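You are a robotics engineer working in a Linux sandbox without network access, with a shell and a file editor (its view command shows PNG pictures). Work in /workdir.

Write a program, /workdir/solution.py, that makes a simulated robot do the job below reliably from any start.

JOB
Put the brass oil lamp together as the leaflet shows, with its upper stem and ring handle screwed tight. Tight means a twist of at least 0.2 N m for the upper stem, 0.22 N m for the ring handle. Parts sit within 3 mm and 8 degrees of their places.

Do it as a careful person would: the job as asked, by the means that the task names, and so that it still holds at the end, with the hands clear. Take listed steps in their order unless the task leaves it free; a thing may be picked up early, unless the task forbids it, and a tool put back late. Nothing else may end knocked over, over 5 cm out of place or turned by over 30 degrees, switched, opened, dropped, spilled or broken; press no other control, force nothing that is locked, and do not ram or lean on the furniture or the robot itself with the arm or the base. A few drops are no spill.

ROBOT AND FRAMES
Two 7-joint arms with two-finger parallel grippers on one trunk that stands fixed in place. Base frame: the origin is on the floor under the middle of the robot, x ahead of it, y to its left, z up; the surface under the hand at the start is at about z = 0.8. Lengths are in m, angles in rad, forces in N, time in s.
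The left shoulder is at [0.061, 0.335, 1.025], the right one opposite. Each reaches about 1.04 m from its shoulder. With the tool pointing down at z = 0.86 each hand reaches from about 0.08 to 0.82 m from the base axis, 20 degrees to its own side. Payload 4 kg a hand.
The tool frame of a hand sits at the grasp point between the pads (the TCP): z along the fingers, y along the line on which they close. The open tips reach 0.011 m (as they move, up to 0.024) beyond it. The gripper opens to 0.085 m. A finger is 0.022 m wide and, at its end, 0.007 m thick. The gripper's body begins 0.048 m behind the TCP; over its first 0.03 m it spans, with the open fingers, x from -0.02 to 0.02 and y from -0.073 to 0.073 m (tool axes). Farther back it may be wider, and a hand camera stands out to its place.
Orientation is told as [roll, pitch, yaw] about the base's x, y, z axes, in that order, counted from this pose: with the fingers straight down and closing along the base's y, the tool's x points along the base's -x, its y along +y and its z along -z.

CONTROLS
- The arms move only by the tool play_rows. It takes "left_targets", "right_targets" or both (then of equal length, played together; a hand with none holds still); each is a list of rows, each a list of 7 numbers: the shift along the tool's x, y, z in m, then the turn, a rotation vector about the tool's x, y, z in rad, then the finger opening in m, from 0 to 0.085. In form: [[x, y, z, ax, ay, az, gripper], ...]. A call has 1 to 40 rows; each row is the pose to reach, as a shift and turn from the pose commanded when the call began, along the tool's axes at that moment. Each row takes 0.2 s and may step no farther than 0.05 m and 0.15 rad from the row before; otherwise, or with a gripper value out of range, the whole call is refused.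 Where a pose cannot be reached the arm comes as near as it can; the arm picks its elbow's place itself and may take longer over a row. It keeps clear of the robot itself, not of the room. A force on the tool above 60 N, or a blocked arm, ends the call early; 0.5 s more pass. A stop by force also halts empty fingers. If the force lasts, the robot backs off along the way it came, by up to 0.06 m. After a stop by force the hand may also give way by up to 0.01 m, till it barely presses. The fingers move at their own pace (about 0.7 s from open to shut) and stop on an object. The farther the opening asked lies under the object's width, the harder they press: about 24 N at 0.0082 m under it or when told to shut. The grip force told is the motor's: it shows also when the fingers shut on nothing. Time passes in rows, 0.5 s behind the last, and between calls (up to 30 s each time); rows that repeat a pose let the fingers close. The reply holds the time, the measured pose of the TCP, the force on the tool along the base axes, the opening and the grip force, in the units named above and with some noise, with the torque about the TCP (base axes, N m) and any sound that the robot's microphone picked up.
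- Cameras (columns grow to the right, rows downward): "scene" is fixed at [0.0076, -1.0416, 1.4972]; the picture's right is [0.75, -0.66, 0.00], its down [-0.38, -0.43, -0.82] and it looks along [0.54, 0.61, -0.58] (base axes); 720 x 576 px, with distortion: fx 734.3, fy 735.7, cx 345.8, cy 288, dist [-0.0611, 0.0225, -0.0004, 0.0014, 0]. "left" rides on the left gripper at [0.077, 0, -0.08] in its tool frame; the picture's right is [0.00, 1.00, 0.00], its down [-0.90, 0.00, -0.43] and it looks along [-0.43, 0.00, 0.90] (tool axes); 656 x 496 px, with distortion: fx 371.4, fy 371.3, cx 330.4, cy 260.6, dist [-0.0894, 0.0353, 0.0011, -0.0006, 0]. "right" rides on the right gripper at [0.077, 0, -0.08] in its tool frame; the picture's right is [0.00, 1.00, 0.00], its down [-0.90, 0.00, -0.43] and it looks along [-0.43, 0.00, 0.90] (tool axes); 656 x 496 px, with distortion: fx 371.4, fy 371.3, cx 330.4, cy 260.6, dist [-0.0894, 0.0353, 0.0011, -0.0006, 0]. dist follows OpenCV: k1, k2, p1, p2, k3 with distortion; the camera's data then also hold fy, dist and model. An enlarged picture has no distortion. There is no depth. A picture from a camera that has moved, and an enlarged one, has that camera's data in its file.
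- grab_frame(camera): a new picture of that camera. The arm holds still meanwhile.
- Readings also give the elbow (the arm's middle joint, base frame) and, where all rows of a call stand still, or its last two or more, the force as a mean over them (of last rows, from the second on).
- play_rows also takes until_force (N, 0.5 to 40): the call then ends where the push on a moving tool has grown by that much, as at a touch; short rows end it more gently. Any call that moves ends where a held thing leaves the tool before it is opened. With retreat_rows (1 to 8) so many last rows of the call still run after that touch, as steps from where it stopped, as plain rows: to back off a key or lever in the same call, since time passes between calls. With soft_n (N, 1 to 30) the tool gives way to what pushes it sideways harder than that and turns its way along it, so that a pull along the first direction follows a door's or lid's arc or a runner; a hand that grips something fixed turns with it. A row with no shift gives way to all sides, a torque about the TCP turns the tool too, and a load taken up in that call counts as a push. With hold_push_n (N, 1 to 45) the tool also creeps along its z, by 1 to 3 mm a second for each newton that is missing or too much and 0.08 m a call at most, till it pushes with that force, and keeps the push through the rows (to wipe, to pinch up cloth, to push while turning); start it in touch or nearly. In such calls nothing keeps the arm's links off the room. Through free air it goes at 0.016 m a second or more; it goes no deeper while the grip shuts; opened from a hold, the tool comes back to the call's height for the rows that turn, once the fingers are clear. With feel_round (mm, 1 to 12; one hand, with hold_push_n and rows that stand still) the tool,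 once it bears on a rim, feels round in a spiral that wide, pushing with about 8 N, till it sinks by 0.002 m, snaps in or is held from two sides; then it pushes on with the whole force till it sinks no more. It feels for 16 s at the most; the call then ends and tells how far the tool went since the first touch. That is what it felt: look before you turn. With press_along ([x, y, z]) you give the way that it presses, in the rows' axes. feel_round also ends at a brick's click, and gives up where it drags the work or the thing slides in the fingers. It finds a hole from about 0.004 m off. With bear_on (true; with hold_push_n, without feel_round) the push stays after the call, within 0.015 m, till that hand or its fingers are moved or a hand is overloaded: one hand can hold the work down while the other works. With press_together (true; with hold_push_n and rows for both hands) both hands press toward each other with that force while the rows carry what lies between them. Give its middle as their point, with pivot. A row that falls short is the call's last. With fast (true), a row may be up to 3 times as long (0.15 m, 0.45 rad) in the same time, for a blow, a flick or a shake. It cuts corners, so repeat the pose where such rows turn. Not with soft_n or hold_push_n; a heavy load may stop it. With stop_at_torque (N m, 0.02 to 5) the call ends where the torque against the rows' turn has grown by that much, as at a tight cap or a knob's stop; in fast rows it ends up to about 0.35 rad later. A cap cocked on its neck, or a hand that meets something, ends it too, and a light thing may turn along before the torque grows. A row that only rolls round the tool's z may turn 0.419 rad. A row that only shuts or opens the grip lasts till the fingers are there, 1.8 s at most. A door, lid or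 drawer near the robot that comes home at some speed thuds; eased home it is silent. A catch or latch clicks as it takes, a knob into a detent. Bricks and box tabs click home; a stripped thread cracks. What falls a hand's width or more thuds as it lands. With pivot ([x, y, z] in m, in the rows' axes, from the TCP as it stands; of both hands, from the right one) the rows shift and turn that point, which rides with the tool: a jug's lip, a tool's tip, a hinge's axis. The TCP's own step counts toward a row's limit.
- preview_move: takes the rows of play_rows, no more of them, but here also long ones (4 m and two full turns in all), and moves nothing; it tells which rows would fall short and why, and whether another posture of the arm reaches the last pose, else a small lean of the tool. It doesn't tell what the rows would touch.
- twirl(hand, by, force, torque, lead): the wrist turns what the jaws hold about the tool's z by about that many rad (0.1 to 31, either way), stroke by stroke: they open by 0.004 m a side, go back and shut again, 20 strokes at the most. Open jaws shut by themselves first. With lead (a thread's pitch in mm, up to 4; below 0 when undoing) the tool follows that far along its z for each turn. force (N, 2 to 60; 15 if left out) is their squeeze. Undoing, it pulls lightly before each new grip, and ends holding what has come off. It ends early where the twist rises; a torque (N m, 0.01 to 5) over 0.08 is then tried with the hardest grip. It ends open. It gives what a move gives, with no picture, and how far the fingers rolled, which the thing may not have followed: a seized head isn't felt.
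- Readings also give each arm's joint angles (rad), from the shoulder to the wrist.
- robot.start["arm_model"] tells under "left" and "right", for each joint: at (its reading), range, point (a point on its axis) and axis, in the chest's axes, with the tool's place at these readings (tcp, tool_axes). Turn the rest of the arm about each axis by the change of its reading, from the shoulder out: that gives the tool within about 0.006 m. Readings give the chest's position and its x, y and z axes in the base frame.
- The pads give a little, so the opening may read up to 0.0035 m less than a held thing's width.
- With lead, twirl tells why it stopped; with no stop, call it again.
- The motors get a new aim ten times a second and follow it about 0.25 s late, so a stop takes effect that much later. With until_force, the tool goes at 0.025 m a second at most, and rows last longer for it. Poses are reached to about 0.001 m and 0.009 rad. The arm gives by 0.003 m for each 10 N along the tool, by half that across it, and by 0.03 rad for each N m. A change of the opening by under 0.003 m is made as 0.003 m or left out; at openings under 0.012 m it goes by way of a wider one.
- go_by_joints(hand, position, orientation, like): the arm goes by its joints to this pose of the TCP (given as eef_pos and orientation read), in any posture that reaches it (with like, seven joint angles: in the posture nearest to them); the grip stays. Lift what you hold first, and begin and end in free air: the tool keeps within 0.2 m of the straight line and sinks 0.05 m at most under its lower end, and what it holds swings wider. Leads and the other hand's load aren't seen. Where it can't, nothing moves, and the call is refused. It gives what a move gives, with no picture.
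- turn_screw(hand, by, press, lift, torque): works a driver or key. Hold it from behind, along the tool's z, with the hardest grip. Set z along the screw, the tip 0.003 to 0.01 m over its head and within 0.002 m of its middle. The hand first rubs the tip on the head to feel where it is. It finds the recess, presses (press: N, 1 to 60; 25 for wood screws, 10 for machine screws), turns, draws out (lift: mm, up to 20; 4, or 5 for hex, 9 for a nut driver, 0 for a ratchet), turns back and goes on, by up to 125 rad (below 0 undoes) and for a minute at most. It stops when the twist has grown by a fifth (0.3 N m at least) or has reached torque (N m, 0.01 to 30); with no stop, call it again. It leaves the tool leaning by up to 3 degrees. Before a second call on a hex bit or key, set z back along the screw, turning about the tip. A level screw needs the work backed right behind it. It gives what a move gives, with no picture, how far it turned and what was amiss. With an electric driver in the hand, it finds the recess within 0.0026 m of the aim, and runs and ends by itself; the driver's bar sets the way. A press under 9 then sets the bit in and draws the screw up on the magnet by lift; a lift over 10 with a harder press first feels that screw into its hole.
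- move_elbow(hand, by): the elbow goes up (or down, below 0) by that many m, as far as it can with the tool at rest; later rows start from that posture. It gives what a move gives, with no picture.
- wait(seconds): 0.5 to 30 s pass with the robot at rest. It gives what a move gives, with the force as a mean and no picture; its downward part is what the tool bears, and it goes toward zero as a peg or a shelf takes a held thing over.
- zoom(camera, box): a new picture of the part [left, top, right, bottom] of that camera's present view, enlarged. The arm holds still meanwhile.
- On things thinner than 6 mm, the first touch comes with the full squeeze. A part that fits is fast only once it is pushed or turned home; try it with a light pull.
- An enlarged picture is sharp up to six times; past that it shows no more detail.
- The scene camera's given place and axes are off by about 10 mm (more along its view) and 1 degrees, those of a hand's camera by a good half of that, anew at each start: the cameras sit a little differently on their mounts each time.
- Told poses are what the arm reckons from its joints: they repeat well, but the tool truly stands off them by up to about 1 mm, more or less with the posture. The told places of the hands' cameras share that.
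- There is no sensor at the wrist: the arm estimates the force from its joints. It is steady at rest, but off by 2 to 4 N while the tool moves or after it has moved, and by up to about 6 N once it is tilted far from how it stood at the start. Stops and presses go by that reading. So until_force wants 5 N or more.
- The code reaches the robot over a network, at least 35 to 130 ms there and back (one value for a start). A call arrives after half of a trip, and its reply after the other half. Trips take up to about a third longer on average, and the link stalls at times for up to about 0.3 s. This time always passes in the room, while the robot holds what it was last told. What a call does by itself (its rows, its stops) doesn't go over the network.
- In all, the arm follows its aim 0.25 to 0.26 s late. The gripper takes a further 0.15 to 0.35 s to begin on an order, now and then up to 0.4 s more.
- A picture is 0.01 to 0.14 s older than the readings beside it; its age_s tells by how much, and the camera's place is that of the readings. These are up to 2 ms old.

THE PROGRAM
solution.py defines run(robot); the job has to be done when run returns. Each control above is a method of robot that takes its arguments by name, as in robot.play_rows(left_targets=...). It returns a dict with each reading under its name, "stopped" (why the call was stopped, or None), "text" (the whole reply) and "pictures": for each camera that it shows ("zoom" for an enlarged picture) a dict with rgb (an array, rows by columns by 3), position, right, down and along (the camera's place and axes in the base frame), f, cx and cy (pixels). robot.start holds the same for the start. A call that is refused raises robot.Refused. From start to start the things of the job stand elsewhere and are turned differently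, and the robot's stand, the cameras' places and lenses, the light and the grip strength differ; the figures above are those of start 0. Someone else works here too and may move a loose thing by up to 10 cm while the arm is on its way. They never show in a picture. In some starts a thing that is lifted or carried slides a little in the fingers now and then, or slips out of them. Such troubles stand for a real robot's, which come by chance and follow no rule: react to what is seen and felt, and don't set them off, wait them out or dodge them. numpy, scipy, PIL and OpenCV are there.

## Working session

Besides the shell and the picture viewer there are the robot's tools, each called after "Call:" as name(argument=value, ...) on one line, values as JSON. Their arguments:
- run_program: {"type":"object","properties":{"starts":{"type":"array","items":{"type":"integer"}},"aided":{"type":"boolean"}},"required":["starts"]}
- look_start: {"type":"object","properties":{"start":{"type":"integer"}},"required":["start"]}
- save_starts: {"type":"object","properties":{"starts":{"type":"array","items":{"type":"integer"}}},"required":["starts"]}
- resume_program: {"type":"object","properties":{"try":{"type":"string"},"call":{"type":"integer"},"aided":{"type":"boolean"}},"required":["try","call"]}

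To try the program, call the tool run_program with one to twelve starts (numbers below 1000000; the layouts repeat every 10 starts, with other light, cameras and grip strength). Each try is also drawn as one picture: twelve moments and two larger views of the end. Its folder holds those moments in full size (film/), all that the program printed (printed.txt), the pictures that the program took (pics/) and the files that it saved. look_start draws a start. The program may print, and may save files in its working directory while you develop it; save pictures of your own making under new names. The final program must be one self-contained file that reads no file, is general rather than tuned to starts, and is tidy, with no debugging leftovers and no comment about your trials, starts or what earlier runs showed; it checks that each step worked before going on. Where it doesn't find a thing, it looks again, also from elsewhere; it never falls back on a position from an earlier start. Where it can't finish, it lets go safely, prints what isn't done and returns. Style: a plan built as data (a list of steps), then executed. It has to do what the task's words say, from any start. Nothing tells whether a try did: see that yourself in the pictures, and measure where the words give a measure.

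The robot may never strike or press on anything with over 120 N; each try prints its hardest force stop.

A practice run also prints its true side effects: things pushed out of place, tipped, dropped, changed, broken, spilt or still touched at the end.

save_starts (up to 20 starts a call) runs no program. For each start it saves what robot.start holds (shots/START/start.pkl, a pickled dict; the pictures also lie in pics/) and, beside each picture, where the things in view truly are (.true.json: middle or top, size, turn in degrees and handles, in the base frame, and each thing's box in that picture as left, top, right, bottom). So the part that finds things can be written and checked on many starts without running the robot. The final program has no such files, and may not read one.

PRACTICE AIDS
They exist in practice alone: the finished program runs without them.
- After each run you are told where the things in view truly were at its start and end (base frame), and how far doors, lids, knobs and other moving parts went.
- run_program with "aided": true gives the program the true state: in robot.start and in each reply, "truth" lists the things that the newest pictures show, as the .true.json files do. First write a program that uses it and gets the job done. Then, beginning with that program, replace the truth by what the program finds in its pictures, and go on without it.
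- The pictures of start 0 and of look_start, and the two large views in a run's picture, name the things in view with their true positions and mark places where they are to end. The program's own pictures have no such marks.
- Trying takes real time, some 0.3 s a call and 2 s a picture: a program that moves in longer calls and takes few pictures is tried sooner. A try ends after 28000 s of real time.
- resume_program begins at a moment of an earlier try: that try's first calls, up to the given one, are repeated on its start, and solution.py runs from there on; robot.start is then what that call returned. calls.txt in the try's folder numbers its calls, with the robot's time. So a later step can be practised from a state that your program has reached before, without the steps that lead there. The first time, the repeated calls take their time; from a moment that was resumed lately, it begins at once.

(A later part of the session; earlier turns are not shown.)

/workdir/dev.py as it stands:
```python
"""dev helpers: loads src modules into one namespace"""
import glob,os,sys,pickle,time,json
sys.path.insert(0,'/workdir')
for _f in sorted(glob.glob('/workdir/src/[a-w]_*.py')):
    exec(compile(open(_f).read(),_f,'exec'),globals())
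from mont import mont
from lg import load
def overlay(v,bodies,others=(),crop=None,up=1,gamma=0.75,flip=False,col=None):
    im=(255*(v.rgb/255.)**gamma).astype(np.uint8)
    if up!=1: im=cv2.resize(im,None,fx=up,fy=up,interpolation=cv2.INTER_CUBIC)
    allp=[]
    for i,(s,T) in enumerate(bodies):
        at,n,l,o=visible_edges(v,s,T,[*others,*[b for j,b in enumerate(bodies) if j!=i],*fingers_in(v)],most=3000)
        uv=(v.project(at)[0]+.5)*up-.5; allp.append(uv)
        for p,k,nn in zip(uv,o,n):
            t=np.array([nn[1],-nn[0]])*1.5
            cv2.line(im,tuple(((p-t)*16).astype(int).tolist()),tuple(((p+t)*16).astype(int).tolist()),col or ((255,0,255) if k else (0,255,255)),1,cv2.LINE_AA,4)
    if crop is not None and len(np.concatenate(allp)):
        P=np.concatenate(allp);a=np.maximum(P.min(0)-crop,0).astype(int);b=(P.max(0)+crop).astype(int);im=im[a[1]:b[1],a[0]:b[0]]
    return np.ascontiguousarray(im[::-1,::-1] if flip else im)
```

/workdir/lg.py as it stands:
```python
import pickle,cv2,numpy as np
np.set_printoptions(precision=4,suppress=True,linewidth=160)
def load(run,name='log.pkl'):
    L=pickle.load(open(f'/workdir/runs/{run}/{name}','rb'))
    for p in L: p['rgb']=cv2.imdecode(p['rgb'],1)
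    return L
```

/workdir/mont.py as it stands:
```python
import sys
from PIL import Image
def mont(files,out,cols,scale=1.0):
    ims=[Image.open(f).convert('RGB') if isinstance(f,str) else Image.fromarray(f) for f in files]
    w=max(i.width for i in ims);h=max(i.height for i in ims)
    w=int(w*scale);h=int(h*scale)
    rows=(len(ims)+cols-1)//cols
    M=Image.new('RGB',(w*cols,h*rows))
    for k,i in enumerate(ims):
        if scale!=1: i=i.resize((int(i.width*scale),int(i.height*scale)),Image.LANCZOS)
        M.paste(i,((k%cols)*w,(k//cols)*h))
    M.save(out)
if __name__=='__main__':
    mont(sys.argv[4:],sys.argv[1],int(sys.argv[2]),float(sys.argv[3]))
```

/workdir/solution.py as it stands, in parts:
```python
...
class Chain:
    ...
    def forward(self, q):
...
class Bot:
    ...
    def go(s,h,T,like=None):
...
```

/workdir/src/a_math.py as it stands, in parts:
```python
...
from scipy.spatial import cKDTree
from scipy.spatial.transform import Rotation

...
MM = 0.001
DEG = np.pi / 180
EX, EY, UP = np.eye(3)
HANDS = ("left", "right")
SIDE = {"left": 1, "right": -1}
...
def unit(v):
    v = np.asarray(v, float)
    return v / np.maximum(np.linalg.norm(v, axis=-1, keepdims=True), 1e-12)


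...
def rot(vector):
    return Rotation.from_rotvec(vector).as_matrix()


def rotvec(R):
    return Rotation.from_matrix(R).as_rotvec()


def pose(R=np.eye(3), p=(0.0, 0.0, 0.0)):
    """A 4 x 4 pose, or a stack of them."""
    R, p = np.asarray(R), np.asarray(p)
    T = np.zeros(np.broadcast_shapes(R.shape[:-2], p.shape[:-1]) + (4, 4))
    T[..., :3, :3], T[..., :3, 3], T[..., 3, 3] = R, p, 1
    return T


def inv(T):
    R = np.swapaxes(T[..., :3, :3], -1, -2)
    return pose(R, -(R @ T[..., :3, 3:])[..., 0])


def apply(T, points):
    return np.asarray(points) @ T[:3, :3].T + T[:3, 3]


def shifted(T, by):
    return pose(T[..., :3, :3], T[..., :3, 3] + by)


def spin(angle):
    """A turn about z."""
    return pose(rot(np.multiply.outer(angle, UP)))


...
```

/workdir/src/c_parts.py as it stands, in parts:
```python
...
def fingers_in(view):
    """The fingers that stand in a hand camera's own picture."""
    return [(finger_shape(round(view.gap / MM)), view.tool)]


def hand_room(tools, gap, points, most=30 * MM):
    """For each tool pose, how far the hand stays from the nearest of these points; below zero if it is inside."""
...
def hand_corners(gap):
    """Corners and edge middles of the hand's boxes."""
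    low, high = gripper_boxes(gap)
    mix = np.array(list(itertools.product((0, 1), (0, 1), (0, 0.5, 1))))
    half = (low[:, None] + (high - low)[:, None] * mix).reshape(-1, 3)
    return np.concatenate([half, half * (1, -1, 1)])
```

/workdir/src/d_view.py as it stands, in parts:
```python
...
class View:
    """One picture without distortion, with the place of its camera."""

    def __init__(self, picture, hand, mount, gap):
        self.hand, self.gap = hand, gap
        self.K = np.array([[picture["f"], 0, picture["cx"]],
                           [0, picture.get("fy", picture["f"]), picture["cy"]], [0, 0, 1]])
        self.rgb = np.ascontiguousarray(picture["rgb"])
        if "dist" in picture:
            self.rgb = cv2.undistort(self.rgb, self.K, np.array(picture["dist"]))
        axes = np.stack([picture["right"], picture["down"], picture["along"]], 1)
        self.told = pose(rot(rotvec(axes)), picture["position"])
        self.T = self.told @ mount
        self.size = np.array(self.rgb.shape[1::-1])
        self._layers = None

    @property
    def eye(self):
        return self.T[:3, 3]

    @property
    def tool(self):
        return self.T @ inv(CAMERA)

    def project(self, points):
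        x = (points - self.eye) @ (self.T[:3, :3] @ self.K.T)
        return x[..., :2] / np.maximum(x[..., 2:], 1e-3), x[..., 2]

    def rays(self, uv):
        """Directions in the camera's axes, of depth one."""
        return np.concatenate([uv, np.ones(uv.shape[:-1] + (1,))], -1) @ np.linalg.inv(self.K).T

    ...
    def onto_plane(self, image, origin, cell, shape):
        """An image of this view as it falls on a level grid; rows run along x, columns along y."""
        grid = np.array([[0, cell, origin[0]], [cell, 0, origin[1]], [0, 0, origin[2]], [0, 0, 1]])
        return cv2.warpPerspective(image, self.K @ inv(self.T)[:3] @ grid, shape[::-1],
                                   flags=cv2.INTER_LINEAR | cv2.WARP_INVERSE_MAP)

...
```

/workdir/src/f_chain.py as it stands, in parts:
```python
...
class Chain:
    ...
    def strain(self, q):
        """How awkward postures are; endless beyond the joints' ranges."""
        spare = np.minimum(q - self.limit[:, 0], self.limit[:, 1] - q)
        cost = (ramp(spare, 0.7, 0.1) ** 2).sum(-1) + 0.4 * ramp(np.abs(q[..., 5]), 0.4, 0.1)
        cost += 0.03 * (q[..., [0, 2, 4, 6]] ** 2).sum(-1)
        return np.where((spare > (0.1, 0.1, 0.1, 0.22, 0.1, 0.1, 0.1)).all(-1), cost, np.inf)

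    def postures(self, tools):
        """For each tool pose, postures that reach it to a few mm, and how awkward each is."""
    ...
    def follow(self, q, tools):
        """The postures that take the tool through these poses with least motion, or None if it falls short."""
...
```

```bash
cd /workdir && python3 - <<'E'
s=open('/workdir/src/d_view.py').read()
s=s.replace('''    def __init__(self, picture, hand, mount, gap):
        self.hand, self.gap = hand, gap''','''    def __init__(self, picture, hand, gap, told_tool):
        self.hand, self.gap, self.told_tool = hand, gap, told_tool''')
s=s.replace('''        self.told = pose(rot(rotvec(axes)), picture["position"])
        self.T = self.told @ mount
''','''        self.T = self.told = pose(rot(rotvec(axes)), picture["position"])
        self.tool = told_tool
''')
s=s.replace('''    @property
    def tool(self):
        return self.T @ inv(CAMERA)

''','')
open('/workdir/src/d_view.py','w').write(s)
E
cat > src/g_arm.py <<'E'


# ---------------------------------------------------------------- one arm of the robot

class Trouble(Exception):
    """A move or a check went wrong."""


TOOL_DOWN = np.diag([-1.0, 1.0, -1.0])


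def tool_pose(p, yaw, tilt):
    """The tool leaning toward the heading yaw by tilt, with its camera on the upper side."""
    R = spin(np.add(yaw, np.pi))[..., :3, :3] @ TOOL_DOWN @ rot(np.multiply.outer(tilt, EY))
    return pose(R, p)


def between(A, B, step, turn=0.12):
    """Evenly spaced poses on the straight way from A to B, without A."""
    shift, twist = B[:3, 3] - A[:3, 3], rotvec(B[:3, :3] @ A[:3, :3].T)
    count = int(max(1, np.ceil(np.linalg.norm(shift) / step), np.ceil(np.linalg.norm(twist) / turn)))
    share = np.arange(1, count + 1)[:, None] / count
    return pose(rot(share * twist) @ A[:3, :3], A[:3, 3] + share * shift)


class Arm:
    def __init__(self, robot, hand, readings):
        self.robot, self.hand, self.readings = robot, hand, readings
        chest = pose(np.array(readings["chest axes"]).T, readings["chest position"])
        self.chain = Chain(readings["arm_model"][hand], chest, SIDE[hand])
        self.lens = {key: readings["pictures"][hand][key] for key in ("f", "cx", "cy", "dist")}
        self.mount, self.camera_offset, self.offset = np.eye(4), np.zeros(3), np.zeros(3)
        self.grip = WIDE_OPEN
        self.load, self.hold = None, None

    def read(self, name):
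        return np.array(self.readings[f"{self.hand}_{name}"])

    @property
    def told(self):
        return pose(Rotation.from_euler("xyz", self.read("orientation")).as_matrix() @ TOOL_DOWN, self.read("eef_pos"))

    @property
    def T(self):
        return shifted(self.told, self.offset)

    @property
    def q(self):
        return self.read("joint angles")

    @property
    def gap(self):
        return float(self.read("finger_gap"))

    def call(self, control, **arguments):
        try:
            reply = getattr(self.robot, control)(**arguments)
        except self.robot.Refused as refusal:
            raise Trouble(f"{control} was refused: {refusal}") from None
        self.readings.update({key: value for key, value in reply.items() if key != "pictures"})
        if self.load:
            self.load.T = self.T @ self.hold
        return reply

    def rows(self, tools, **options):
        """Takes the tool through these poses; tells why it stopped, if it did."""
        for first in range(0, len(tools), 40):
            D = inv(tools[first - 1] if first else self.T) @ tools[first:first + 40]
            rows = np.c_[D[:, :3, 3], rotvec(D[:, :3, :3]), np.full(len(D), self.grip)]
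            stopped = self.call("play_rows", **{f"{self.hand}_targets": rows.tolist()}, **options)["stopped"]
            if stopped:
                return stopped
        return None

    def line(self, goal, step=0.02, **options):
        return self.rows(between(self.T, goal, step), **options)

    def still(self, count=1, **options):
        return self.rows(np.array([self.T] * count), **options)

    def settle(self, goal, within=0.5 * MM, tries=3):
        """Corrects what the arm is off by."""
        for _ in range(tries):
            if np.linalg.norm(goal[:3, 3] - self.T[:3, 3]) < within:
                break
            self.line(goal)

    def fingers(self, opening):
        self.grip = float(np.clip(opening, 0, WIDE_OPEN))
        self.still()

    def swing_to(self, q):
        """Goes by the joints to this posture."""
        T = self.chain.forward(q[None])[0][0]
        angles = Rotation.from_matrix(T[:3, :3] @ TOOL_DOWN).as_euler("xyz")
        return self.call("go_by_joints", hand=self.hand, position=T[:3, 3].tolist(), orientation=angles.tolist(),
                         like=q.tolist())["stopped"]

    def correct(self, view):
        view.T = shifted(view.told @ self.mount, self.camera_offset + self.offset)
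        view.tool = shifted(view.told_tool, self.offset)
        return view

    def frame(self):
        picture = self.call("grab_frame", camera=self.hand)["pictures"][self.hand]
        return self.correct(View(picture, self.hand, self.gap, self.told))

    def zoom(self, centre, radius):
        """An enlarged picture of the ball about centre."""
        lens, size = self.lens, np.array([656, 496])
        x = apply(inv(self.T @ CAMERA @ self.mount), centre)
        uv = x[:2] / max(x[2], 0.03)
        spread = min(uv @ uv, 1.5)
        uv = uv * (1 + lens["dist"][0] * spread + lens["dist"][1] * spread ** 2) * lens["f"] + (lens["cx"], lens["cy"])
        half = np.clip(lens["f"] * radius / max(x[2], 0.03), 41, 248) * size / size[1]
        uv = np.clip(uv, half, size - half)
        box = np.r_[uv - half, uv + half].round().astype(int).tolist()
        picture = self.call("zoom", camera=self.hand, box=box)["pictures"]["zoom"]
        return self.correct(View(picture, self.hand, self.gap, self.told))
E
cat > src/h_bench.py <<'E'


# ---------------------------------------------------------------- what stands on the table, and ways round it

MAT_THICKNESS = 14 * MM


class Bench:
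    """The table with its mats, the lamp's parts and everything else that is in the way."""

    def __init__(self):
        self.table, self.edge = 0.8, 0.5
        self.mats, self.blocks, self.things = [], [], []
        self.clutter = np.empty((0, 3))

    def ground(self, points, border=3 * MM):
        """The height of the table or mat under these points."""
        height = np.full(points.shape[:-1], self.table)
        for shape, T in self.mats:
            over = (np.abs(apply(inv(T), points)[..., :2]) < shape.high[:2] + border).all(-1)
            height[over] = self.table + MAT_THICKNESS
        return height

    def bodies(self, without=()):
        return self.mats + self.blocks + [thing.body for thing in self.things if thing not in without]

    def cloud(self, without=(), cell=3 * MM):
        bodies = self.bodies(without)[len(self.mats):]
        return np.concatenate([self.clutter] + [apply(T, shape.cloud(cell)) for shape, T in bodies])

    def above_ground(self, tools, points):
        """For each tool pose, how high the lowest of these points of the tool stands."""
        at = points @ np.swapaxes(tools[:, :3, :3], 1, 2) + tools[:, None, :3, 3]
        return (at[..., 2] - self.ground(at)).min(1)


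class Space:
    """The free space round one arm, as the bench stands now."""
    MARGIN = 22 * MM

    def __init__(self, bench, arm, other):
        self.bench, self.arm = bench, arm
        shell = unit([d for d in itertools.product((-1, 0, 1), repeat=3) if any(d)])
        links = (other.chain.spine(other.q[None])[0][:, None] + 0.07 * shell).reshape(-1, 3)
        hand = apply(other.T, hand_corners(other.gap))
        self.points = np.concatenate([bench.cloud([arm.load], 6 * MM), links, hand])
        self.tree = cKDTree(self.points)
        self.load = apply(arm.hold, arm.load.kind.shape.cloud(8 * MM)) if arm.load else np.empty((0, 3))
        self.gap = max(arm.gap, arm.grip)

    def distance(self, points, most):
        return np.minimum(self.tree.query(points, distance_upper_bound=most)[0], most).min(-1, initial=most)

    def room(self, q):
        """For each posture, how far arm, hand and load stay from everything."""
        tools, spine = self.arm.chain.forward(q)[0], self.arm.chain.spine(q)
        load = self.load @ np.swapaxes(tools[:, :3, :3], 1, 2) + tools[:, None, :3, 3]
        return np.min([hand_room(tools, self.gap, self.points), self.distance(load, 0.03),
                       self.bench.above_ground(tools, np.r_[hand_corners(self.gap), self.load]),
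                       self.distance(spine, 0.1) - 0.06, spine[..., 2].min(1) - self.bench.table - 0.06], 0)

    def raised(self, q, rises):
        """Postures with the tool lifted from where it is at q, and drawn in as far as the reach asks."""
        chain = self.arm.chain
        T = chain.forward(q[None])[0][0]
        inward = unit((apply(chain.chest, chain.shoulder) - T[:3, 3]) * (1, 1, 0))
        for rise in rises:
            for back in (0.0, 0.04, 0.09, 0.16):
                path = chain.follow(q, between(T, shifted(T, rise * UP + back * inward), 0.06))
                if path is not None and np.isfinite(chain.strain(path[-1])):
                    yield path[-1]
                    break

    def route(self, start, goal):
        """Postures from start to goal between which the joints may go evenly, or None."""
        chain = self.arm.chain
        ends = chain.forward(np.array([start, goal]))[0][:, :3, 3]
        at_ends = np.minimum(self.room(np.array([start, goal])) - 3 * MM, self.MARGIN)

        @functools.cache
        def clear(i, j):
            q = np.linspace(nodes[i], nodes[j], 3 + int(np.abs(nodes[j] - nodes[i]) @ (30, 30, 25, 25, 14, 14, 5)))
            away = np.linalg.norm(chain.forward(q)[0][:, None, :3, 3] - ends, axis=-1)
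            return (self.room(q) >= np.minimum((at_ends + 0.12 * away).min(1), self.MARGIN)).all()

        nodes = [start, goal]
        if clear(0, 1):
            return nodes
        choices = []
        for q, height in ((start, ends[0, 2]), ((start + goal) / 2, None), (goal, ends[1, 2])):
            height = chain.forward(q[None])[0][0, 2, 3] if height is None else height
            rises = [z - height for z in self.bench.table + np.array([0.12, 0.2, 0.3, 0.4]) if z > height + 0.02]
            found = list(self.raised(q, rises))
            choices.append([None, *range(len(nodes), len(nodes) + len(found))])
            nodes += found
        routes = [[0, *(k for k in via if k), 1] for via in itertools.product(*choices)]
        routes.sort(key=lambda route: sum(effort(nodes[i], nodes[j]) + 0.3 for i, j in zip(route, route[1:])))
        for route in routes:
            if all(clear(i, j) for i, j in zip(route, route[1:])):
                return [nodes[k] for k in route]
        return None


def effort(a, b):
    """A measure of the way between postures."""
    return np.linalg.norm((b - a) * (1, 1, 1, 1, 0.7, 0.7, 0.5), axis=-1)


def go_evenly(arm, goal):
    """Takes the arm to a posture with all joints moving evenly: by rows if it is near, else by the joints."""
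    start = arm.q
    pieces = int(np.ceil(np.abs(goal - start) @ (1, 1, 1, 1, 0.6, 0.6, 0.2) / 2.5))
    for q in np.linspace(start, goal, pieces + 1)[1:]:
        tools = arm.chain.forward(np.linspace(arm.q, q, 3 + int(10 * np.abs(q - arm.q).sum())))[0]
        tools = shifted(tools, arm.T[:3, 3] - tools[0, :3, 3])
        by_rows = arm.chain.follow(arm.q, tools[1::3]) if np.abs(q - arm.q).max() < 0.9 else None
        if by_rows is None or np.abs(by_rows[-1] - q).max() > 0.2:
            try:
                if not arm.swing_to(q):
                    continue
                raise Trouble("the arm was stopped on its way")
            except Trouble:
                if arm.readings["stopped"]:
                    raise
        if arm.rows(spaced(tools)):
            raise Trouble("the arm was stopped on its way")


def spaced(tools, step=0.03, turn=0.11):
    """Poses along a path, as far apart as a row may go."""
    D = inv(tools[:-1]) @ tools[1:]
    length = np.maximum(np.linalg.norm(D[:, :3, 3], axis=1) / step, np.linalg.norm(rotvec(D[:, :3, :3]), axis=1) / turn)
    total = np.r_[0, np.cumsum(length + 1e-6)]
    at = np.linspace(0, total[-1], int(total[-1]) + 2)[1:]
    return pose(Slerp(total, Rotation.from_matrix(tools[:, :3, :3]))(at).as_matrix(),
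                np.stack([np.interp(at, total, tools[:, k, 3]) for k in range(3)], 1))
E
sed -i 's/^from scipy.spatial.transform import Rotation/from scipy.spatial.transform import Rotation, Slerp/' src/a_math.py
cat > src/x_dev.py <<'E'


# ================================================================ development only
import pickle, time, os, sys
np.set_printoptions(precision=4, suppress=True, linewidth=170)
KEPT = []
def keep(view, tag, **more):
    d = {k: v for k, v in view.__dict__.items() if k not in ("_layers",)}
    d["rgb"] = cv2.imencode(".png", view.rgb)[1]
    with open("views.pkl", "ab") as f:
        pickle.dump((tag, d, more), f)
    return view
E
cat >> dev.py <<'E'
def views(run,name='views.pkl'):
    out=[];f=open(f'/workdir/runs/{run}/{name}','rb')
    while True:
        try: tag,d,more=pickle.load(f)
        except EOFError: return out
        v=View.__new__(View);v.__dict__.update(d);v.rgb=cv2.imdecode(d['rgb'],1);v._layers=None;v.tag=tag;v.more=more;out.append(v)
E
cat > tmp/e2.py <<'E'
def run(robot):
    readings = dict(robot.start)
    arms = {h: Arm(robot, h, readings) for h in HANDS}
    def goto(a, T):
        Q, cost = a.chain.postures(T[None])
        q = Q[0, np.argmin(cost[0] + 0.15 * effort(Q[0], a.q))]
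        q = a.chain.follow(q, [T])[-1]
        t = readings["time"]; q0 = a.q
        go_evenly(a, q)
        print(a.hand, "dq", (q - q0).round(2), "miss", np.abs(a.q - q).max().round(2), ((a.T[:3, 3] - T[:3, 3]) * 1000).round(1), round(readings["time"] - t, 1))
    for h in HANDS:
        a = arms[h]
        a.line(pose(a.T[:3, :3], (0.45, 0.33 * SIDE[h], 1.14)), 0.04)
        goto(a, tool_pose((0.42, 0.45 * SIDE[h], 1.15), 0, 25 * DEG))
    for h in HANDS:
        a, s = arms[h], SIDE[h]
        for x, y, yaw, tilt in ((.52,.42,0,35),(.70,.40,-25,30),(.72,.22,0,30),(.62,.03,-25,25),(.5,.02,45,35),(.55,.2,80,15),(.45,.2,0,55),(.56,.3,-70,20)):
            goto(a, tool_pose((x, y * s, 1.11), yaw * DEG * s, tilt * DEG))
            keep(a.frame(), "survey")
            a.line(a.T @ pose(p=0.04 * s * EY))
            keep(a.frame(), "survey")
        goto(a, tool_pose((0.42, 0.45 * s, 1.15), 0, 25 * DEG))
E
cat > build.sh <<'E'
#!/bin/bash
# usage: build.sh [experiment.py]  (no argument: the final program)
cd /workdir
if [ -n "$1" ]; then cat src/[a-w]_*.py src/x_dev.py "$@" > solution.py; else cat src/[a-w]_*.py > solution.py; fi
python3 -m py_compile solution.py && wc -l solution.py
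E
chmod +x build.sh; ./build.sh tmp/e2.py
```

```text
891 solution.py
```

Call:
run_program(starts=[0,7,2])

```text
start 0: the program ran to its end; ended at 111 s after 77 calls; force stops 0; side effects: none; picture: runs/009_start0/film.png
truly, at the start (base frame, m): lamp foot middle [0.65, -0.06, 0.886], turned -90.0 degrees; baluster middle [0.509, 0.169, 0.833], turned -5.0 degrees; drip pan middle [0.675, 0.24, 0.822], turned -90.0 degrees; brass bead middle [0.478, 0.046, 0.814], turned -65.0 degrees; oil font middle [0.66, 0.11, 0.834], turned -45.0 degrees; wick holder middle [0.52, 0.27, 0.822], turned -90.0 degrees; wick holder middle [0.52, 0.22, 0.822], turned -90.0 degrees; wick holder middle [0.57, 0.27, 0.822], turned -90.0 degrees; wick holder middle [0.57, 0.22, 0.822], turned -90.0 degrees; font lid middle [0.535, -0.095, 0.81], turned -62.0 degrees; shade bar middle [0.53, -0.261, 0.822], turned 30.0 degrees; fluted collar middle [0.646, -0.362, 0.82], turned 92.0 degrees; lamp shade middle [0.7, -0.22, 0.85], turned 0.0 degrees; lamp shade middle [0.7, -0.295, 0.85], turned 0.0 degrees; upper stem middle [0.708, -0.39, 0.826], turned 56.0 degrees; ring handle middle [0.565, -0.351, 0.822], turned -12.0 degrees
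truly, at the end (base frame, m): lamp foot middle [0.65, -0.06, 0.886], turned -90.0 degrees; baluster middle [0.509, 0.169, 0.833], turned -5.0 degrees; drip pan middle [0.675, 0.24, 0.822], turned -90.0 degrees; brass bead middle [0.478, 0.046, 0.814], turned -65.0 degrees; oil font middle [0.66, 0.11, 0.834], turned -45.0 degrees; wick holder middle [0.52, 0.27, 0.822], turned -90.0 degrees; wick holder middle [0.52, 0.22, 0.822], turned -90.0 degrees; wick holder middle [0.57, 0.27, 0.822], turned -90.0 degrees; wick holder middle [0.57, 0.22, 0.822], turned -90.0 degrees; font lid middle [0.535, -0.095, 0.81], turned -62.0 degrees; shade bar middle [0.53, -0.261, 0.822], turned 30.0 degrees; fluted collar middle [0.646, -0.362, 0.82], turned 92.0 degrees; lamp shade middle [0.7, -0.22, 0.85], turned 0.0 degrees; lamp shade middle [0.7, -0.295, 0.85], turned 0.0 degrees; upper stem middle [0.708, -0.39, 0.826], turned 56.0 degrees; ring handle middle [0.565, -0.351, 0.822], turned -12.0 degrees
left dq [-0.16 -0.34  0.42  0.4  -0.3  -0.46 -2.52] miss 0.02 [-0.3 -0.4  0.2] 8.1
right dq [ 0.38 -0.66  1.52  0.41 -0.76 -0.59 -2.06] miss 0.01 [-0.2  0.1 -0.2] 7.6
left dq [ 0.16  0.12 -0.01  0.11 -0.05 -0.41 -0.07] miss 0.07 [-0.1  0.  -0.6] 1.4
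left dq [-0.2   0.59 -0.35 -0.77  0.14  0.38  0.31] miss 0.03 [ 0.3 -0.1  0.1] 2.9
left dq [ 0.42  0.07 -0.03 -0.11  0.53  0.03 -1.01] miss 0.0 [-0.1 -0.1  0. ] 3.8
left dq [ 0.17 -0.06 -0.05  0.07 -0.14  0.04  0.24] miss 0.13 [-2.3 -1.2 -0.5] 2.3
left dq [ 0.69  0.01  0.63 -0.04  0.12  0.45 -1.33] miss 0.01 [ 0.4 -0.2 -0.1] 4.7
left dq [-0.53 -0.17 -0.02  0.15 -0.34  0.   -0.12] miss 0.09 [0.4 0.6 0. ] 2.4
left dq [ 0.33 -0.84 -0.09  1.47  0.99 -1.1   0.11] miss 0.05 [-0.4  0.9 -0.8] 4.5
left dq [-1.26  0.57 -0.47 -0.98 -1.27  0.68  2.89] miss 0.01 [-0.4  0.  -0.1] 10.9
left dq [ 0.06 -0.47  0.6   0.38 -0.08 -0.22 -0.69] miss 0.01 [-0.6  0.4  0.2] 3.0
right dq [ 0.16  0.11 -0.01  0.11 -0.05 -0.42 -0.08] miss 0.08 [-0.6 -1.1  0.7] 1.4
right dq [-0.19  0.59 -0.35 -0.77  0.14  0.38  0.31] miss 0.03 [0.4 0.  0.2] 2.9
right dq [ 0.43  0.07 -0.03 -0.1   0.52  0.02 -1.  ] miss 0.01 [-0.3  0.  -0.7] 3.8
right dq [ 0.18 -0.06 -0.04  0.07 -0.14  0.04  0.24] miss 0.13 [-0.2  0.7  0.6] 2.2
right dq [ 0.68  0.01  0.62 -0.03  0.12  0.44 -1.32] miss 0.01 [-0.4  0.2  0.2] 4.7
right dq [-0.53 -0.16 -0.02  0.13 -0.34  0.01 -0.12] miss 0.08 [-0.4  0.7 -0.7] 2.4
right dq [ 0.33 -0.84 -0.09  1.47  0.99 -1.11  0.12] miss 0.05 [ 0.   0.8 -0.6] 4.7
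right dq [-1.26  0.56 -0.46 -0.98 -1.28  0.67  2.91] miss 0.01 [-0.3  0.2 -0.1] 10.9
right dq [ 0.06 -0.47  0.6   0.38 -0.08 -0.22 -0.69] miss 0.01 [-0.2  0.   0. ] 3.0

start 7: the program ran to its end; ended at 108 s after 74 calls; force stops 0; side effects: none; picture: runs/009_start7/film.png
truly, at the start (base frame, m): lamp foot middle [0.65, -0.017, 0.886], turned -88.0 degrees; baluster middle [0.566, 0.268, 0.833], turned -139.0 degrees; drip pan middle [0.728, 0.341, 0.822], turned -26.0 degrees; brass bead middle [0.542, 0.172, 0.823], turned -68.0 degrees; oil font middle [0.71, 0.16, 0.834], turned -45.0 degrees; wick holder middle [0.57, 0.32, 0.822], turned -90.0 degrees; wick holder middle [0.532, 0.354, 0.818], turned 102.0 degrees; wick holder middle [0.62, 0.32, 0.822], turned -90.0 degrees; wick holder middle [0.58, 0.082, 0.818], turned -76.0 degrees; font lid middle [0.688, -0.202, 0.824], turned -107.0 degrees; shade bar middle [0.678, -0.295, 0.822], turned -172.0 degrees; fluted collar middle [0.724, -0.123, 0.82], turned 168.0 degrees; lamp shade middle [0.756, -0.169, 0.85], turned 0.0 degrees; lamp shade middle [0.757, -0.244, 0.85], turned 0.0 degrees; upper stem middle [0.786, -0.379, 0.812], turned -79.0 degrees; ring handle middle [0.603, -0.367, 0.817], turned 57.0 degrees
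truly, at the end (base frame, m): lamp foot middle [0.65, -0.017, 0.886], turned -88.0 degrees; baluster middle [0.566, 0.268, 0.833], turned -139.0 degrees; drip pan middle [0.728, 0.341, 0.822], turned -26.0 degrees; brass bead middle [0.542, 0.172, 0.823], turned -68.0 degrees; oil font middle [0.71, 0.16, 0.834], turned -45.0 degrees; wick holder middle [0.57, 0.32, 0.822], turned -90.0 degrees; wick holder middle [0.532, 0.354, 0.818], turned 102.0 degrees; wick holder middle [0.62, 0.32, 0.822], turned -90.0 degrees; wick holder middle [0.58, 0.082, 0.818], turned -76.0 degrees; font lid middle [0.688, -0.202, 0.824], turned -107.0 degrees; shade bar middle [0.678, -0.295, 0.822], turned -172.0 degrees; fluted collar middle [0.724, -0.123, 0.82], turned 168.0 degrees; lamp shade middle [0.756, -0.169, 0.85], turned 0.0 degrees; lamp shade middle [0.757, -0.244, 0.85], turned 0.0 degrees; upper stem middle [0.786, -0.379, 0.812], turned -79.0 degrees; ring handle middle [0.603, -0.367, 0.817], turned 57.0 degrees
left dq [-0.19 -0.33  0.37  0.39 -0.29 -0.45 -2.54] miss 0.04 [-0.3 -0.1  0.3] 8.0
right dq [-0.08 -0.35  0.53  0.4  -0.32 -0.46 -2.5 ] miss 0.04 [ 0.   0.4 -0.3] 8.0
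left dq [ 0.21  0.11  0.04  0.11 -0.04 -0.42 -0.08] miss 0.13 [-0.2  0.1  0. ] 1.3
left dq [-0.14  0.59 -0.3  -0.77  0.14  0.38  0.31] miss 0.03 [ 0.2  0.  -0.6] 2.8
left dq [ 0.42  0.07 -0.03 -0.11  0.53  0.03 -1.01] miss 0.03 [ 0.4 -0.3  0.3] 3.8
left dq [ 0.18 -0.06 -0.03  0.06 -0.15  0.04  0.25] miss 0.11 [-0.6  0.7  1.3] 2.2
left dq [ 0.68  0.01  0.61 -0.03  0.15  0.45 -1.34] miss 0.01 [ 0.1 -0.5 -0.3] 4.6
left dq [-0.52 -0.17  0.    0.15 -0.35 -0.   -0.11] miss 0.07 [ 0.4  0.2 -1. ] 2.2
left dq [ 0.34 -0.84 -0.07  1.46  0.98 -1.1   0.12] miss 0.07 [ 0.3  1.4 -0.4] 4.5
left dq [-1.23  0.57 -0.46 -0.99 -1.27  0.69  2.89] miss 0.01 [ 0.2  0.3 -0.3] 9.9
left dq [ 0.06 -0.47  0.6   0.37 -0.08 -0.21 -0.69] miss 0.02 [0.  0.2 0.1] 2.9
right dq [ 0.22  0.12  0.04  0.11 -0.04 -0.41 -0.09] miss 0.13 [0.4 0.7 0.5] 1.3
right dq [-0.14  0.59 -0.3  -0.76  0.14  0.38  0.31] miss 0.02 [ 0.2 -0.4 -0.5] 2.8
right dq [ 0.43  0.07 -0.02 -0.11  0.52  0.03 -1.  ] miss 0.01 [-0.2  0.4 -0.3] 3.7
right dq [ 0.18 -0.05 -0.04  0.06 -0.14  0.04  0.25] miss 0.1 [-0.2  0.  -0.6] 2.1
right dq [ 0.69  0.01  0.63 -0.04  0.12  0.45 -1.32] miss 0.01 [-0.1 -0.2 -0.4] 4.7
right dq [-0.52 -0.16 -0.    0.14 -0.35  0.   -0.12] miss 0.07 [ 0.1  0.6 -0.8] 2.3
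right dq [ 0.33 -0.84 -0.08  1.47  0.98 -1.1   0.11] miss 0.06 [1.7 2.  0.7] 6.0
right dq [-1.24  0.56 -0.46 -0.98 -1.27  0.68  2.89] miss 0.01 [ 0.8 -0.1 -0.2] 9.9
right dq [ 0.06 -0.47  0.61  0.37 -0.08 -0.21 -0.68] miss 0.01 [ 0.3 -0.7  0.3] 2.8

start 2: the program ran to its end; ended at 109 s after 76 calls; force stops 0; side effects: none; picture: runs/009_start2/film.png
truly, at the start (base frame, m): lamp foot middle [0.712, -0.027, 0.886], turned -88.0 degrees; baluster middle [0.546, 0.218, 0.833], turned -37.0 degrees; drip pan middle [0.724, 0.28, 0.822], turned -91.0 degrees; brass bead middle [0.541, 0.101, 0.823], turned -112.0 degrees; oil font middle [0.708, 0.15, 0.834], turned -46.0 degrees; wick holder middle [0.547, 0.374, 0.808], turned -177.0 degrees; wick holder middle [0.569, 0.261, 0.822], turned -91.0 degrees; wick holder middle [0.619, 0.311, 0.822], turned -91.0 degrees; wick holder middle [0.619, 0.261, 0.822], turned -91.0 degrees; font lid middle [0.643, -0.223, 0.824], turned 75.0 degrees; shade bar middle [0.605, -0.043, 0.808], turned 65.0 degrees; fluted collar middle [0.705, -0.304, 0.82], turned -6.0 degrees; lamp shade middle [0.75, -0.17, 0.85], turned 0.0 degrees; lamp shade middle [0.75, -0.245, 0.85], turned 0.0 degrees; upper stem middle [0.836, -0.203, 0.812], turned -169.0 degrees; ring handle middle [0.692, -0.16, 0.822], turned -4.0 degrees
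truly, at the end (base frame, m): lamp foot middle [0.712, -0.027, 0.886], turned -88.0 degrees; baluster middle [0.546, 0.218, 0.833], turned -37.0 degrees; drip pan middle [0.724, 0.28, 0.822], turned -91.0 degrees; brass bead middle [0.541, 0.101, 0.823], turned -112.0 degrees; oil font middle [0.708, 0.15, 0.834], turned -46.0 degrees; wick holder middle [0.547, 0.374, 0.808], turned -177.0 degrees; wick holder middle [0.569, 0.261, 0.822], turned -91.0 degrees; wick holder middle [0.619, 0.311, 0.822], turned -91.0 degrees; wick holder middle [0.619, 0.261, 0.822], turned -91.0 degrees; font lid middle [0.643, -0.223, 0.824], turned 75.0 degrees; shade bar middle [0.605, -0.043, 0.808], turned 65.0 degrees; fluted collar middle [0.705, -0.304, 0.82], turned -6.0 degrees; lamp shade middle [0.75, -0.17, 0.85], turned 0.0 degrees; lamp shade middle [0.75, -0.245, 0.85], turned 0.0 degrees; upper stem middle [0.836, -0.203, 0.812], turned -169.0 degrees; ring handle middle [0.692, -0.16, 0.822], turned -4.0 degrees
left dq [-0.14 -0.34  0.45  0.4  -0.3  -0.46 -2.52] miss 0.01 [-0.3 -0.1 -0.5] 8.0
right dq [ 0.13 -0.4   0.85  0.4  -0.42 -0.47 -2.4 ] miss 0.0 [ 0.1 -0.5  0.1] 9.2
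left dq [ 0.18  0.12  0.01  0.11 -0.05 -0.42 -0.08] miss 0.1 [-0.7  0.3 -0.5] 1.3
left dq [-0.18  0.59 -0.33 -0.77  0.14  0.39  0.31] miss 0.02 [-0.2  0.   0.2] 2.9
left dq [ 0.43  0.07 -0.02 -0.1   0.52  0.03 -1.  ] miss 0.01 [ 0.  -0.5 -0.4] 3.8
left dq [ 0.18 -0.06 -0.04  0.06 -0.14  0.04  0.24] miss 0.1 [-0.4 -0.3  1.9] 2.2
left dq [ 0.69  0.01  0.63 -0.03  0.12  0.45 -1.31] miss 0.01 [-0.1 -0.7 -0.1] 4.7
left dq [-0.52 -0.17 -0.01  0.15 -0.34 -0.   -0.12] miss 0.08 [-0.8  0.9  0.8] 2.3
left dq [ 0.33 -0.83 -0.09  1.46  0.98 -1.1   0.12] miss 0.05 [-1.2  1.2  0.8] 4.6
left dq [-1.25  0.57 -0.46 -0.98 -1.26  0.68  2.88] miss 0.02 [-0.2  0.4 -0.1] 9.9
left dq [ 0.07 -0.48  0.63  0.38 -0.1  -0.22 -0.67] miss 0.02 [-0.2 -0.1  0. ] 2.9
right dq [ 0.17  0.11 -0.    0.11 -0.05 -0.42 -0.08] miss 0.08 [0.7 0.2 1.7] 1.4
right dq [-0.19  0.59 -0.34 -0.77  0.13  0.38  0.33] miss 0.02 [ 0.2 -0.7 -0.4] 2.8
right dq [ 0.44  0.07 -0.02 -0.11  0.52  0.03 -1.  ] miss 0.02 [ 0.2  0.1 -0.2] 3.8
right dq [ 0.17 -0.05 -0.06  0.06 -0.12  0.05  0.24] miss 0.11 [-0.3  0.1  1.6] 2.3
right dq [ 0.67  0.01  0.61 -0.03  0.14  0.44 -1.34] miss 0.01 [ 0.4 -0.1 -0.4] 4.7
right dq [-0.53 -0.16 -0.02  0.14 -0.33  0.   -0.12] miss 0.09 [ 0.4 -0.7  0.7] 2.4
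right dq [ 0.32 -0.84 -0.1   1.47  0.98 -1.1   0.12] miss 0.04 [-0.7 -0.7 -1.1] 4.7
right dq [-1.26  0.57 -0.47 -0.99 -1.27  0.68  2.89] miss 0.01 [-0.1 -0.3 -0.7] 10.7
right dq [ 0.06 -0.47  0.6   0.37 -0.08 -0.22 -0.68] miss 0.02 [-0.6 -0.4 -0.5] 2.9
```

```bash
cd /workdir && cat > src/i_survey.py <<'E'


# ---------------------------------------------------------------- what the first pictures tell of cameras and table

FIELD_ORIGIN, FIELD_SIZE = np.array([0.36, -0.64]), np.array([0.70, 1.28])


def field_points(cell):
    """The middles of the cells of a level grid over the table; rows run along x."""
    return FIELD_ORIGIN + cell * np.moveaxis(np.indices((FIELD_SIZE / cell).round().astype(int)), 0, -1)


def onto_field(view, image, height, cell):
    return view.onto_plane(image, (*FIELD_ORIGIN, height), cell, tuple((FIELD_SIZE / cell).round().astype(int)))


def silhouette(view, shape, T, mask=None, shrink=1):
    """Paints what a shape covers in a view."""
    mask = np.zeros(view.size[::-1] // shrink, np.uint8) if mask is None else mask
    front = (shape.normals * (apply(inv(T), view.eye) - shape.faces[:, 0])).sum(1) > 0
    uv, depth = view.project(apply(T, shape.faces[front]))
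    for quad in (uv[depth.min(1) > 0.01] * 8 / shrink).round().astype(np.int32):
        cv2.fillConvexPoly(mask, quad, 1, shift=3)
    return mask


def unhidden(view):
    """Marks the pixels that show the scene, not the hand or the picture's rim."""
    mask = silhouette(view, *fingers_in(view)[0])
    mask[:3] = mask[-3:] = mask[:, :3] = mask[:, -3:] = 1
    return 1 - cv2.dilate(mask, np.ones((13, 13), np.uint8))


def peak(scores):
    """Where a match is best, from the middle of the search and to a fraction of a cell; None if it is poor."""
    at = np.array(np.unravel_index(scores.argmax(), scores.shape))
    if scores.max() < 0.85 or at.min() == 0 or at.max() == len(scores) - 1:
        return None
    S = scores[at[0] - 1:at[0] + 2, at[1] - 1:at[1] + 2]
    mixed = (S[0, 0] + S[2, 2] - S[0, 2] - S[2, 0]) / 4
    curve = np.array([[S[0, 1] + S[2, 1] - 2 * S[1, 1], mixed], [mixed, S[1, 0] + S[1, 2] - 2 * S[1, 1]]])
    if np.linalg.eigvalsh(curve)[1] > -0.004:
        return None
    return at - len(scores) // 2 - np.linalg.solve(curve, [S[2, 1] - S[0, 1], S[1, 2] - S[1, 0]]) / 2


def match_marks(views, table, reach, half=14):
    """Finds marks on the table in several views: rows of the mark's number, the view's number and its ray."""
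    plans = [onto_field(view, view.rgb[..., 1] // 2 + view.rgb[..., 2] // 2, table, MM) for view in views]
    valid = [np.packbits(cv2.erode(onto_field(view, unhidden(view), table, MM), np.ones((33, 33))), 1) for view in views]
    free = np.pad(np.ones(np.array(plans[0].shape) - 80, np.uint8), 40)
    rows = []
    for plan, shown in zip(plans, valid):
        corners = cv2.goodFeaturesToTrack(cv2.GaussianBlur(plan, (0, 0), 1.5), 150, 0.002, 28,
                                          mask=np.unpackbits(shown, 1) & free, blockSize=15)
        for c, r in [] if corners is None else corners.reshape(-1, 2).astype(int).tolist():
            def patch(image, size):
                return np.log(image[r - size:r + size + 1, c - size:c + size + 1] + np.float32(10))
            mark, seen = patch(plan, half), []
            for k, view in enumerate(views):
                if mark.std() < 0.35 and valid[k][r, c // 8] & 128 >> c % 8:
                    at = peak(cv2.matchTemplate(patch(plans[k], half + reach), mark, cv2.TM_CCOEFF_NORMED))
                    if at is not None:
                        spot = np.r_[FIELD_ORIGIN + (at + (r, c)) * MM, table]
                        seen.append((len(rows), k, *view.rays(view.project(spot)[0])))
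            if len(seen) >= 3:
                rows += seen
                cv2.circle(free, (c, r), 20, 0, -1)
    return np.array(rows).reshape(-1, 5)


def calibrate(arms, views, table):
    """Finds how each hand's camera sits from marks on the table seen from many sides; gives the table's height."""
    for arm in arms.values():
        arm.camera_offset = np.mean([(view.told_tool @ CAMERA - view.told)[:3, 3] for view in views if view.hand == arm.hand], 0)
    spread = np.array([*([0.012] * 3 + [8 * MM] * 3 + [0.5 * MM] * 3) * 2, 0.5 * MM])
    x = np.zeros(len(spread))

    def cameras(x):
        for arm, own in zip(arms.values(), x[:18].reshape(2, 9)):
            arm.mount, arm.offset = pose(rot(own[:3]), own[3:6]), own[6:]
        return np.array([arms[view.hand].correct(view).T for view in views])

    for reach, scale in ((18, 2 * MM), (5, 0.5 * MM), (4, 0.3 * MM)):
        cameras(x)
        rows = match_marks(views, table + x[18], reach)
        if len(rows) < 100:
            raise Trouble("the table shows too few marks to set the cameras by")
        mark, seen_by = np.unique(rows[:, 0], return_inverse=True)[1], rows[:, 1].astype(int)
        weight = np.ones(len(rows))

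        def mean(values):
            return (np.bincount(mark, weight * values) / np.bincount(mark, weight))[mark]

        def misses(x):
            T = cameras(x)[seen_by]
            ray = (T[:, :3, :3] @ rows[:, 2:, None])[..., 0]
            at = T[:, :2, 3] + ray[:, :2] * ((table + x[18] - T[:, 2, 3]) / ray[:, 2])[:, None]
            return (at - np.stack([mean(at[:, 0]), mean(at[:, 1])], 1)) / scale

        for slack in np.maximum(3 - 0.5 * np.arange(10), 1):
            square = (misses(x) ** 2).sum(1)
            weight = 1 / (1 + (square + mean(square)) / slack ** 2 / 2) ** 2
            miss, w = misses(x).ravel(), np.repeat(weight, 2) * 0.1
            J = np.stack([(misses(x + step).ravel() - miss) / 1e-5 for step in 1e-5 * np.eye(len(x))], 1)
            x = x - np.linalg.solve(J.T @ (J * w[:, None]) + np.diag(spread ** -2), J.T @ (w * miss) + x / spread ** 2)
    cameras(x)
    return table + x[18]
E
cat > tmp/t2.py <<'E'
from dev import *
class Fake:
    Refused=Exception
def setup(run,start):
    st=pickle.load(open(f'shots/{start%10}/start.pkl','rb'))
    arms={h:Arm(Fake,h,st) for h in HANDS}
    V=[v for v in views(run) if v.tag=='survey']
    return arms,V
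if __name__=='__main__':
  for run,s in (('009_start0',0),('009_start7',7),('009_start2',2)):
    arms,V=setup(run,s);t=time.time()
    z=calibrate(arms,V,0.8);print(run,z,time.time()-t)
    for a in arms.values(): print(rotvec(a.mount[:3,:3])*1000,a.mount[:3,3]*1000,a.offset*1000,a.camera_offset*1000)
    pickle.dump((z,{h:(a.mount,a.offset,a.camera_offset) for h,a in arms.items()}),open(f'tmp/cal{s}.pkl','wb'))
  mont([v.rgb*unhidden(v)[...,None] for v in V[::2]],'tmp/a.png',4,.55)
E
python3 -m tmp.t2
```

```text
009_start0 0.8006357776067919 24.996955633163452
[-1.4729 -4.1905  2.7915] [-3.4332 -6.0352  8.9542] [ 0.0322 -0.0791 -0.2862] [1.0506 0.933  0.0916]
[-3.7473  7.1328  1.9919] [-0.6681  2.6951  1.6788] [-0.0322  0.0791 -0.3496] [-1.3997 -0.5078 -0.3816]
009_start7 0.8004518053817884 24.3525071144104
[ 4.7543 -1.5119 15.6597] [-1.5803  1.6681 -4.0628] [ 0.2105 -0.6076 -0.2001] [0.4648 1.491  0.0996]
[ 1.9057 -5.2161 -4.5775] [-2.2128 -6.9156  0.1486] [-0.2105  0.6076 -0.2517] [-1.1261 -0.8236 -0.3628]
009_start2 0.8004731869207357 25.013538122177124
[ 3.2489 -0.137  -3.9122] [ 5.8469  4.3002 -4.4564] [ 0.5147 -0.3207 -0.0622] [-1.7655 -0.7926  0.1022]
[-6.0096  4.1087 -2.5011] [5.003  5.1829 8.0627] [-0.5147  0.3207 -0.411 ] [ 0.6358  0.2477 -0.3912]
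```

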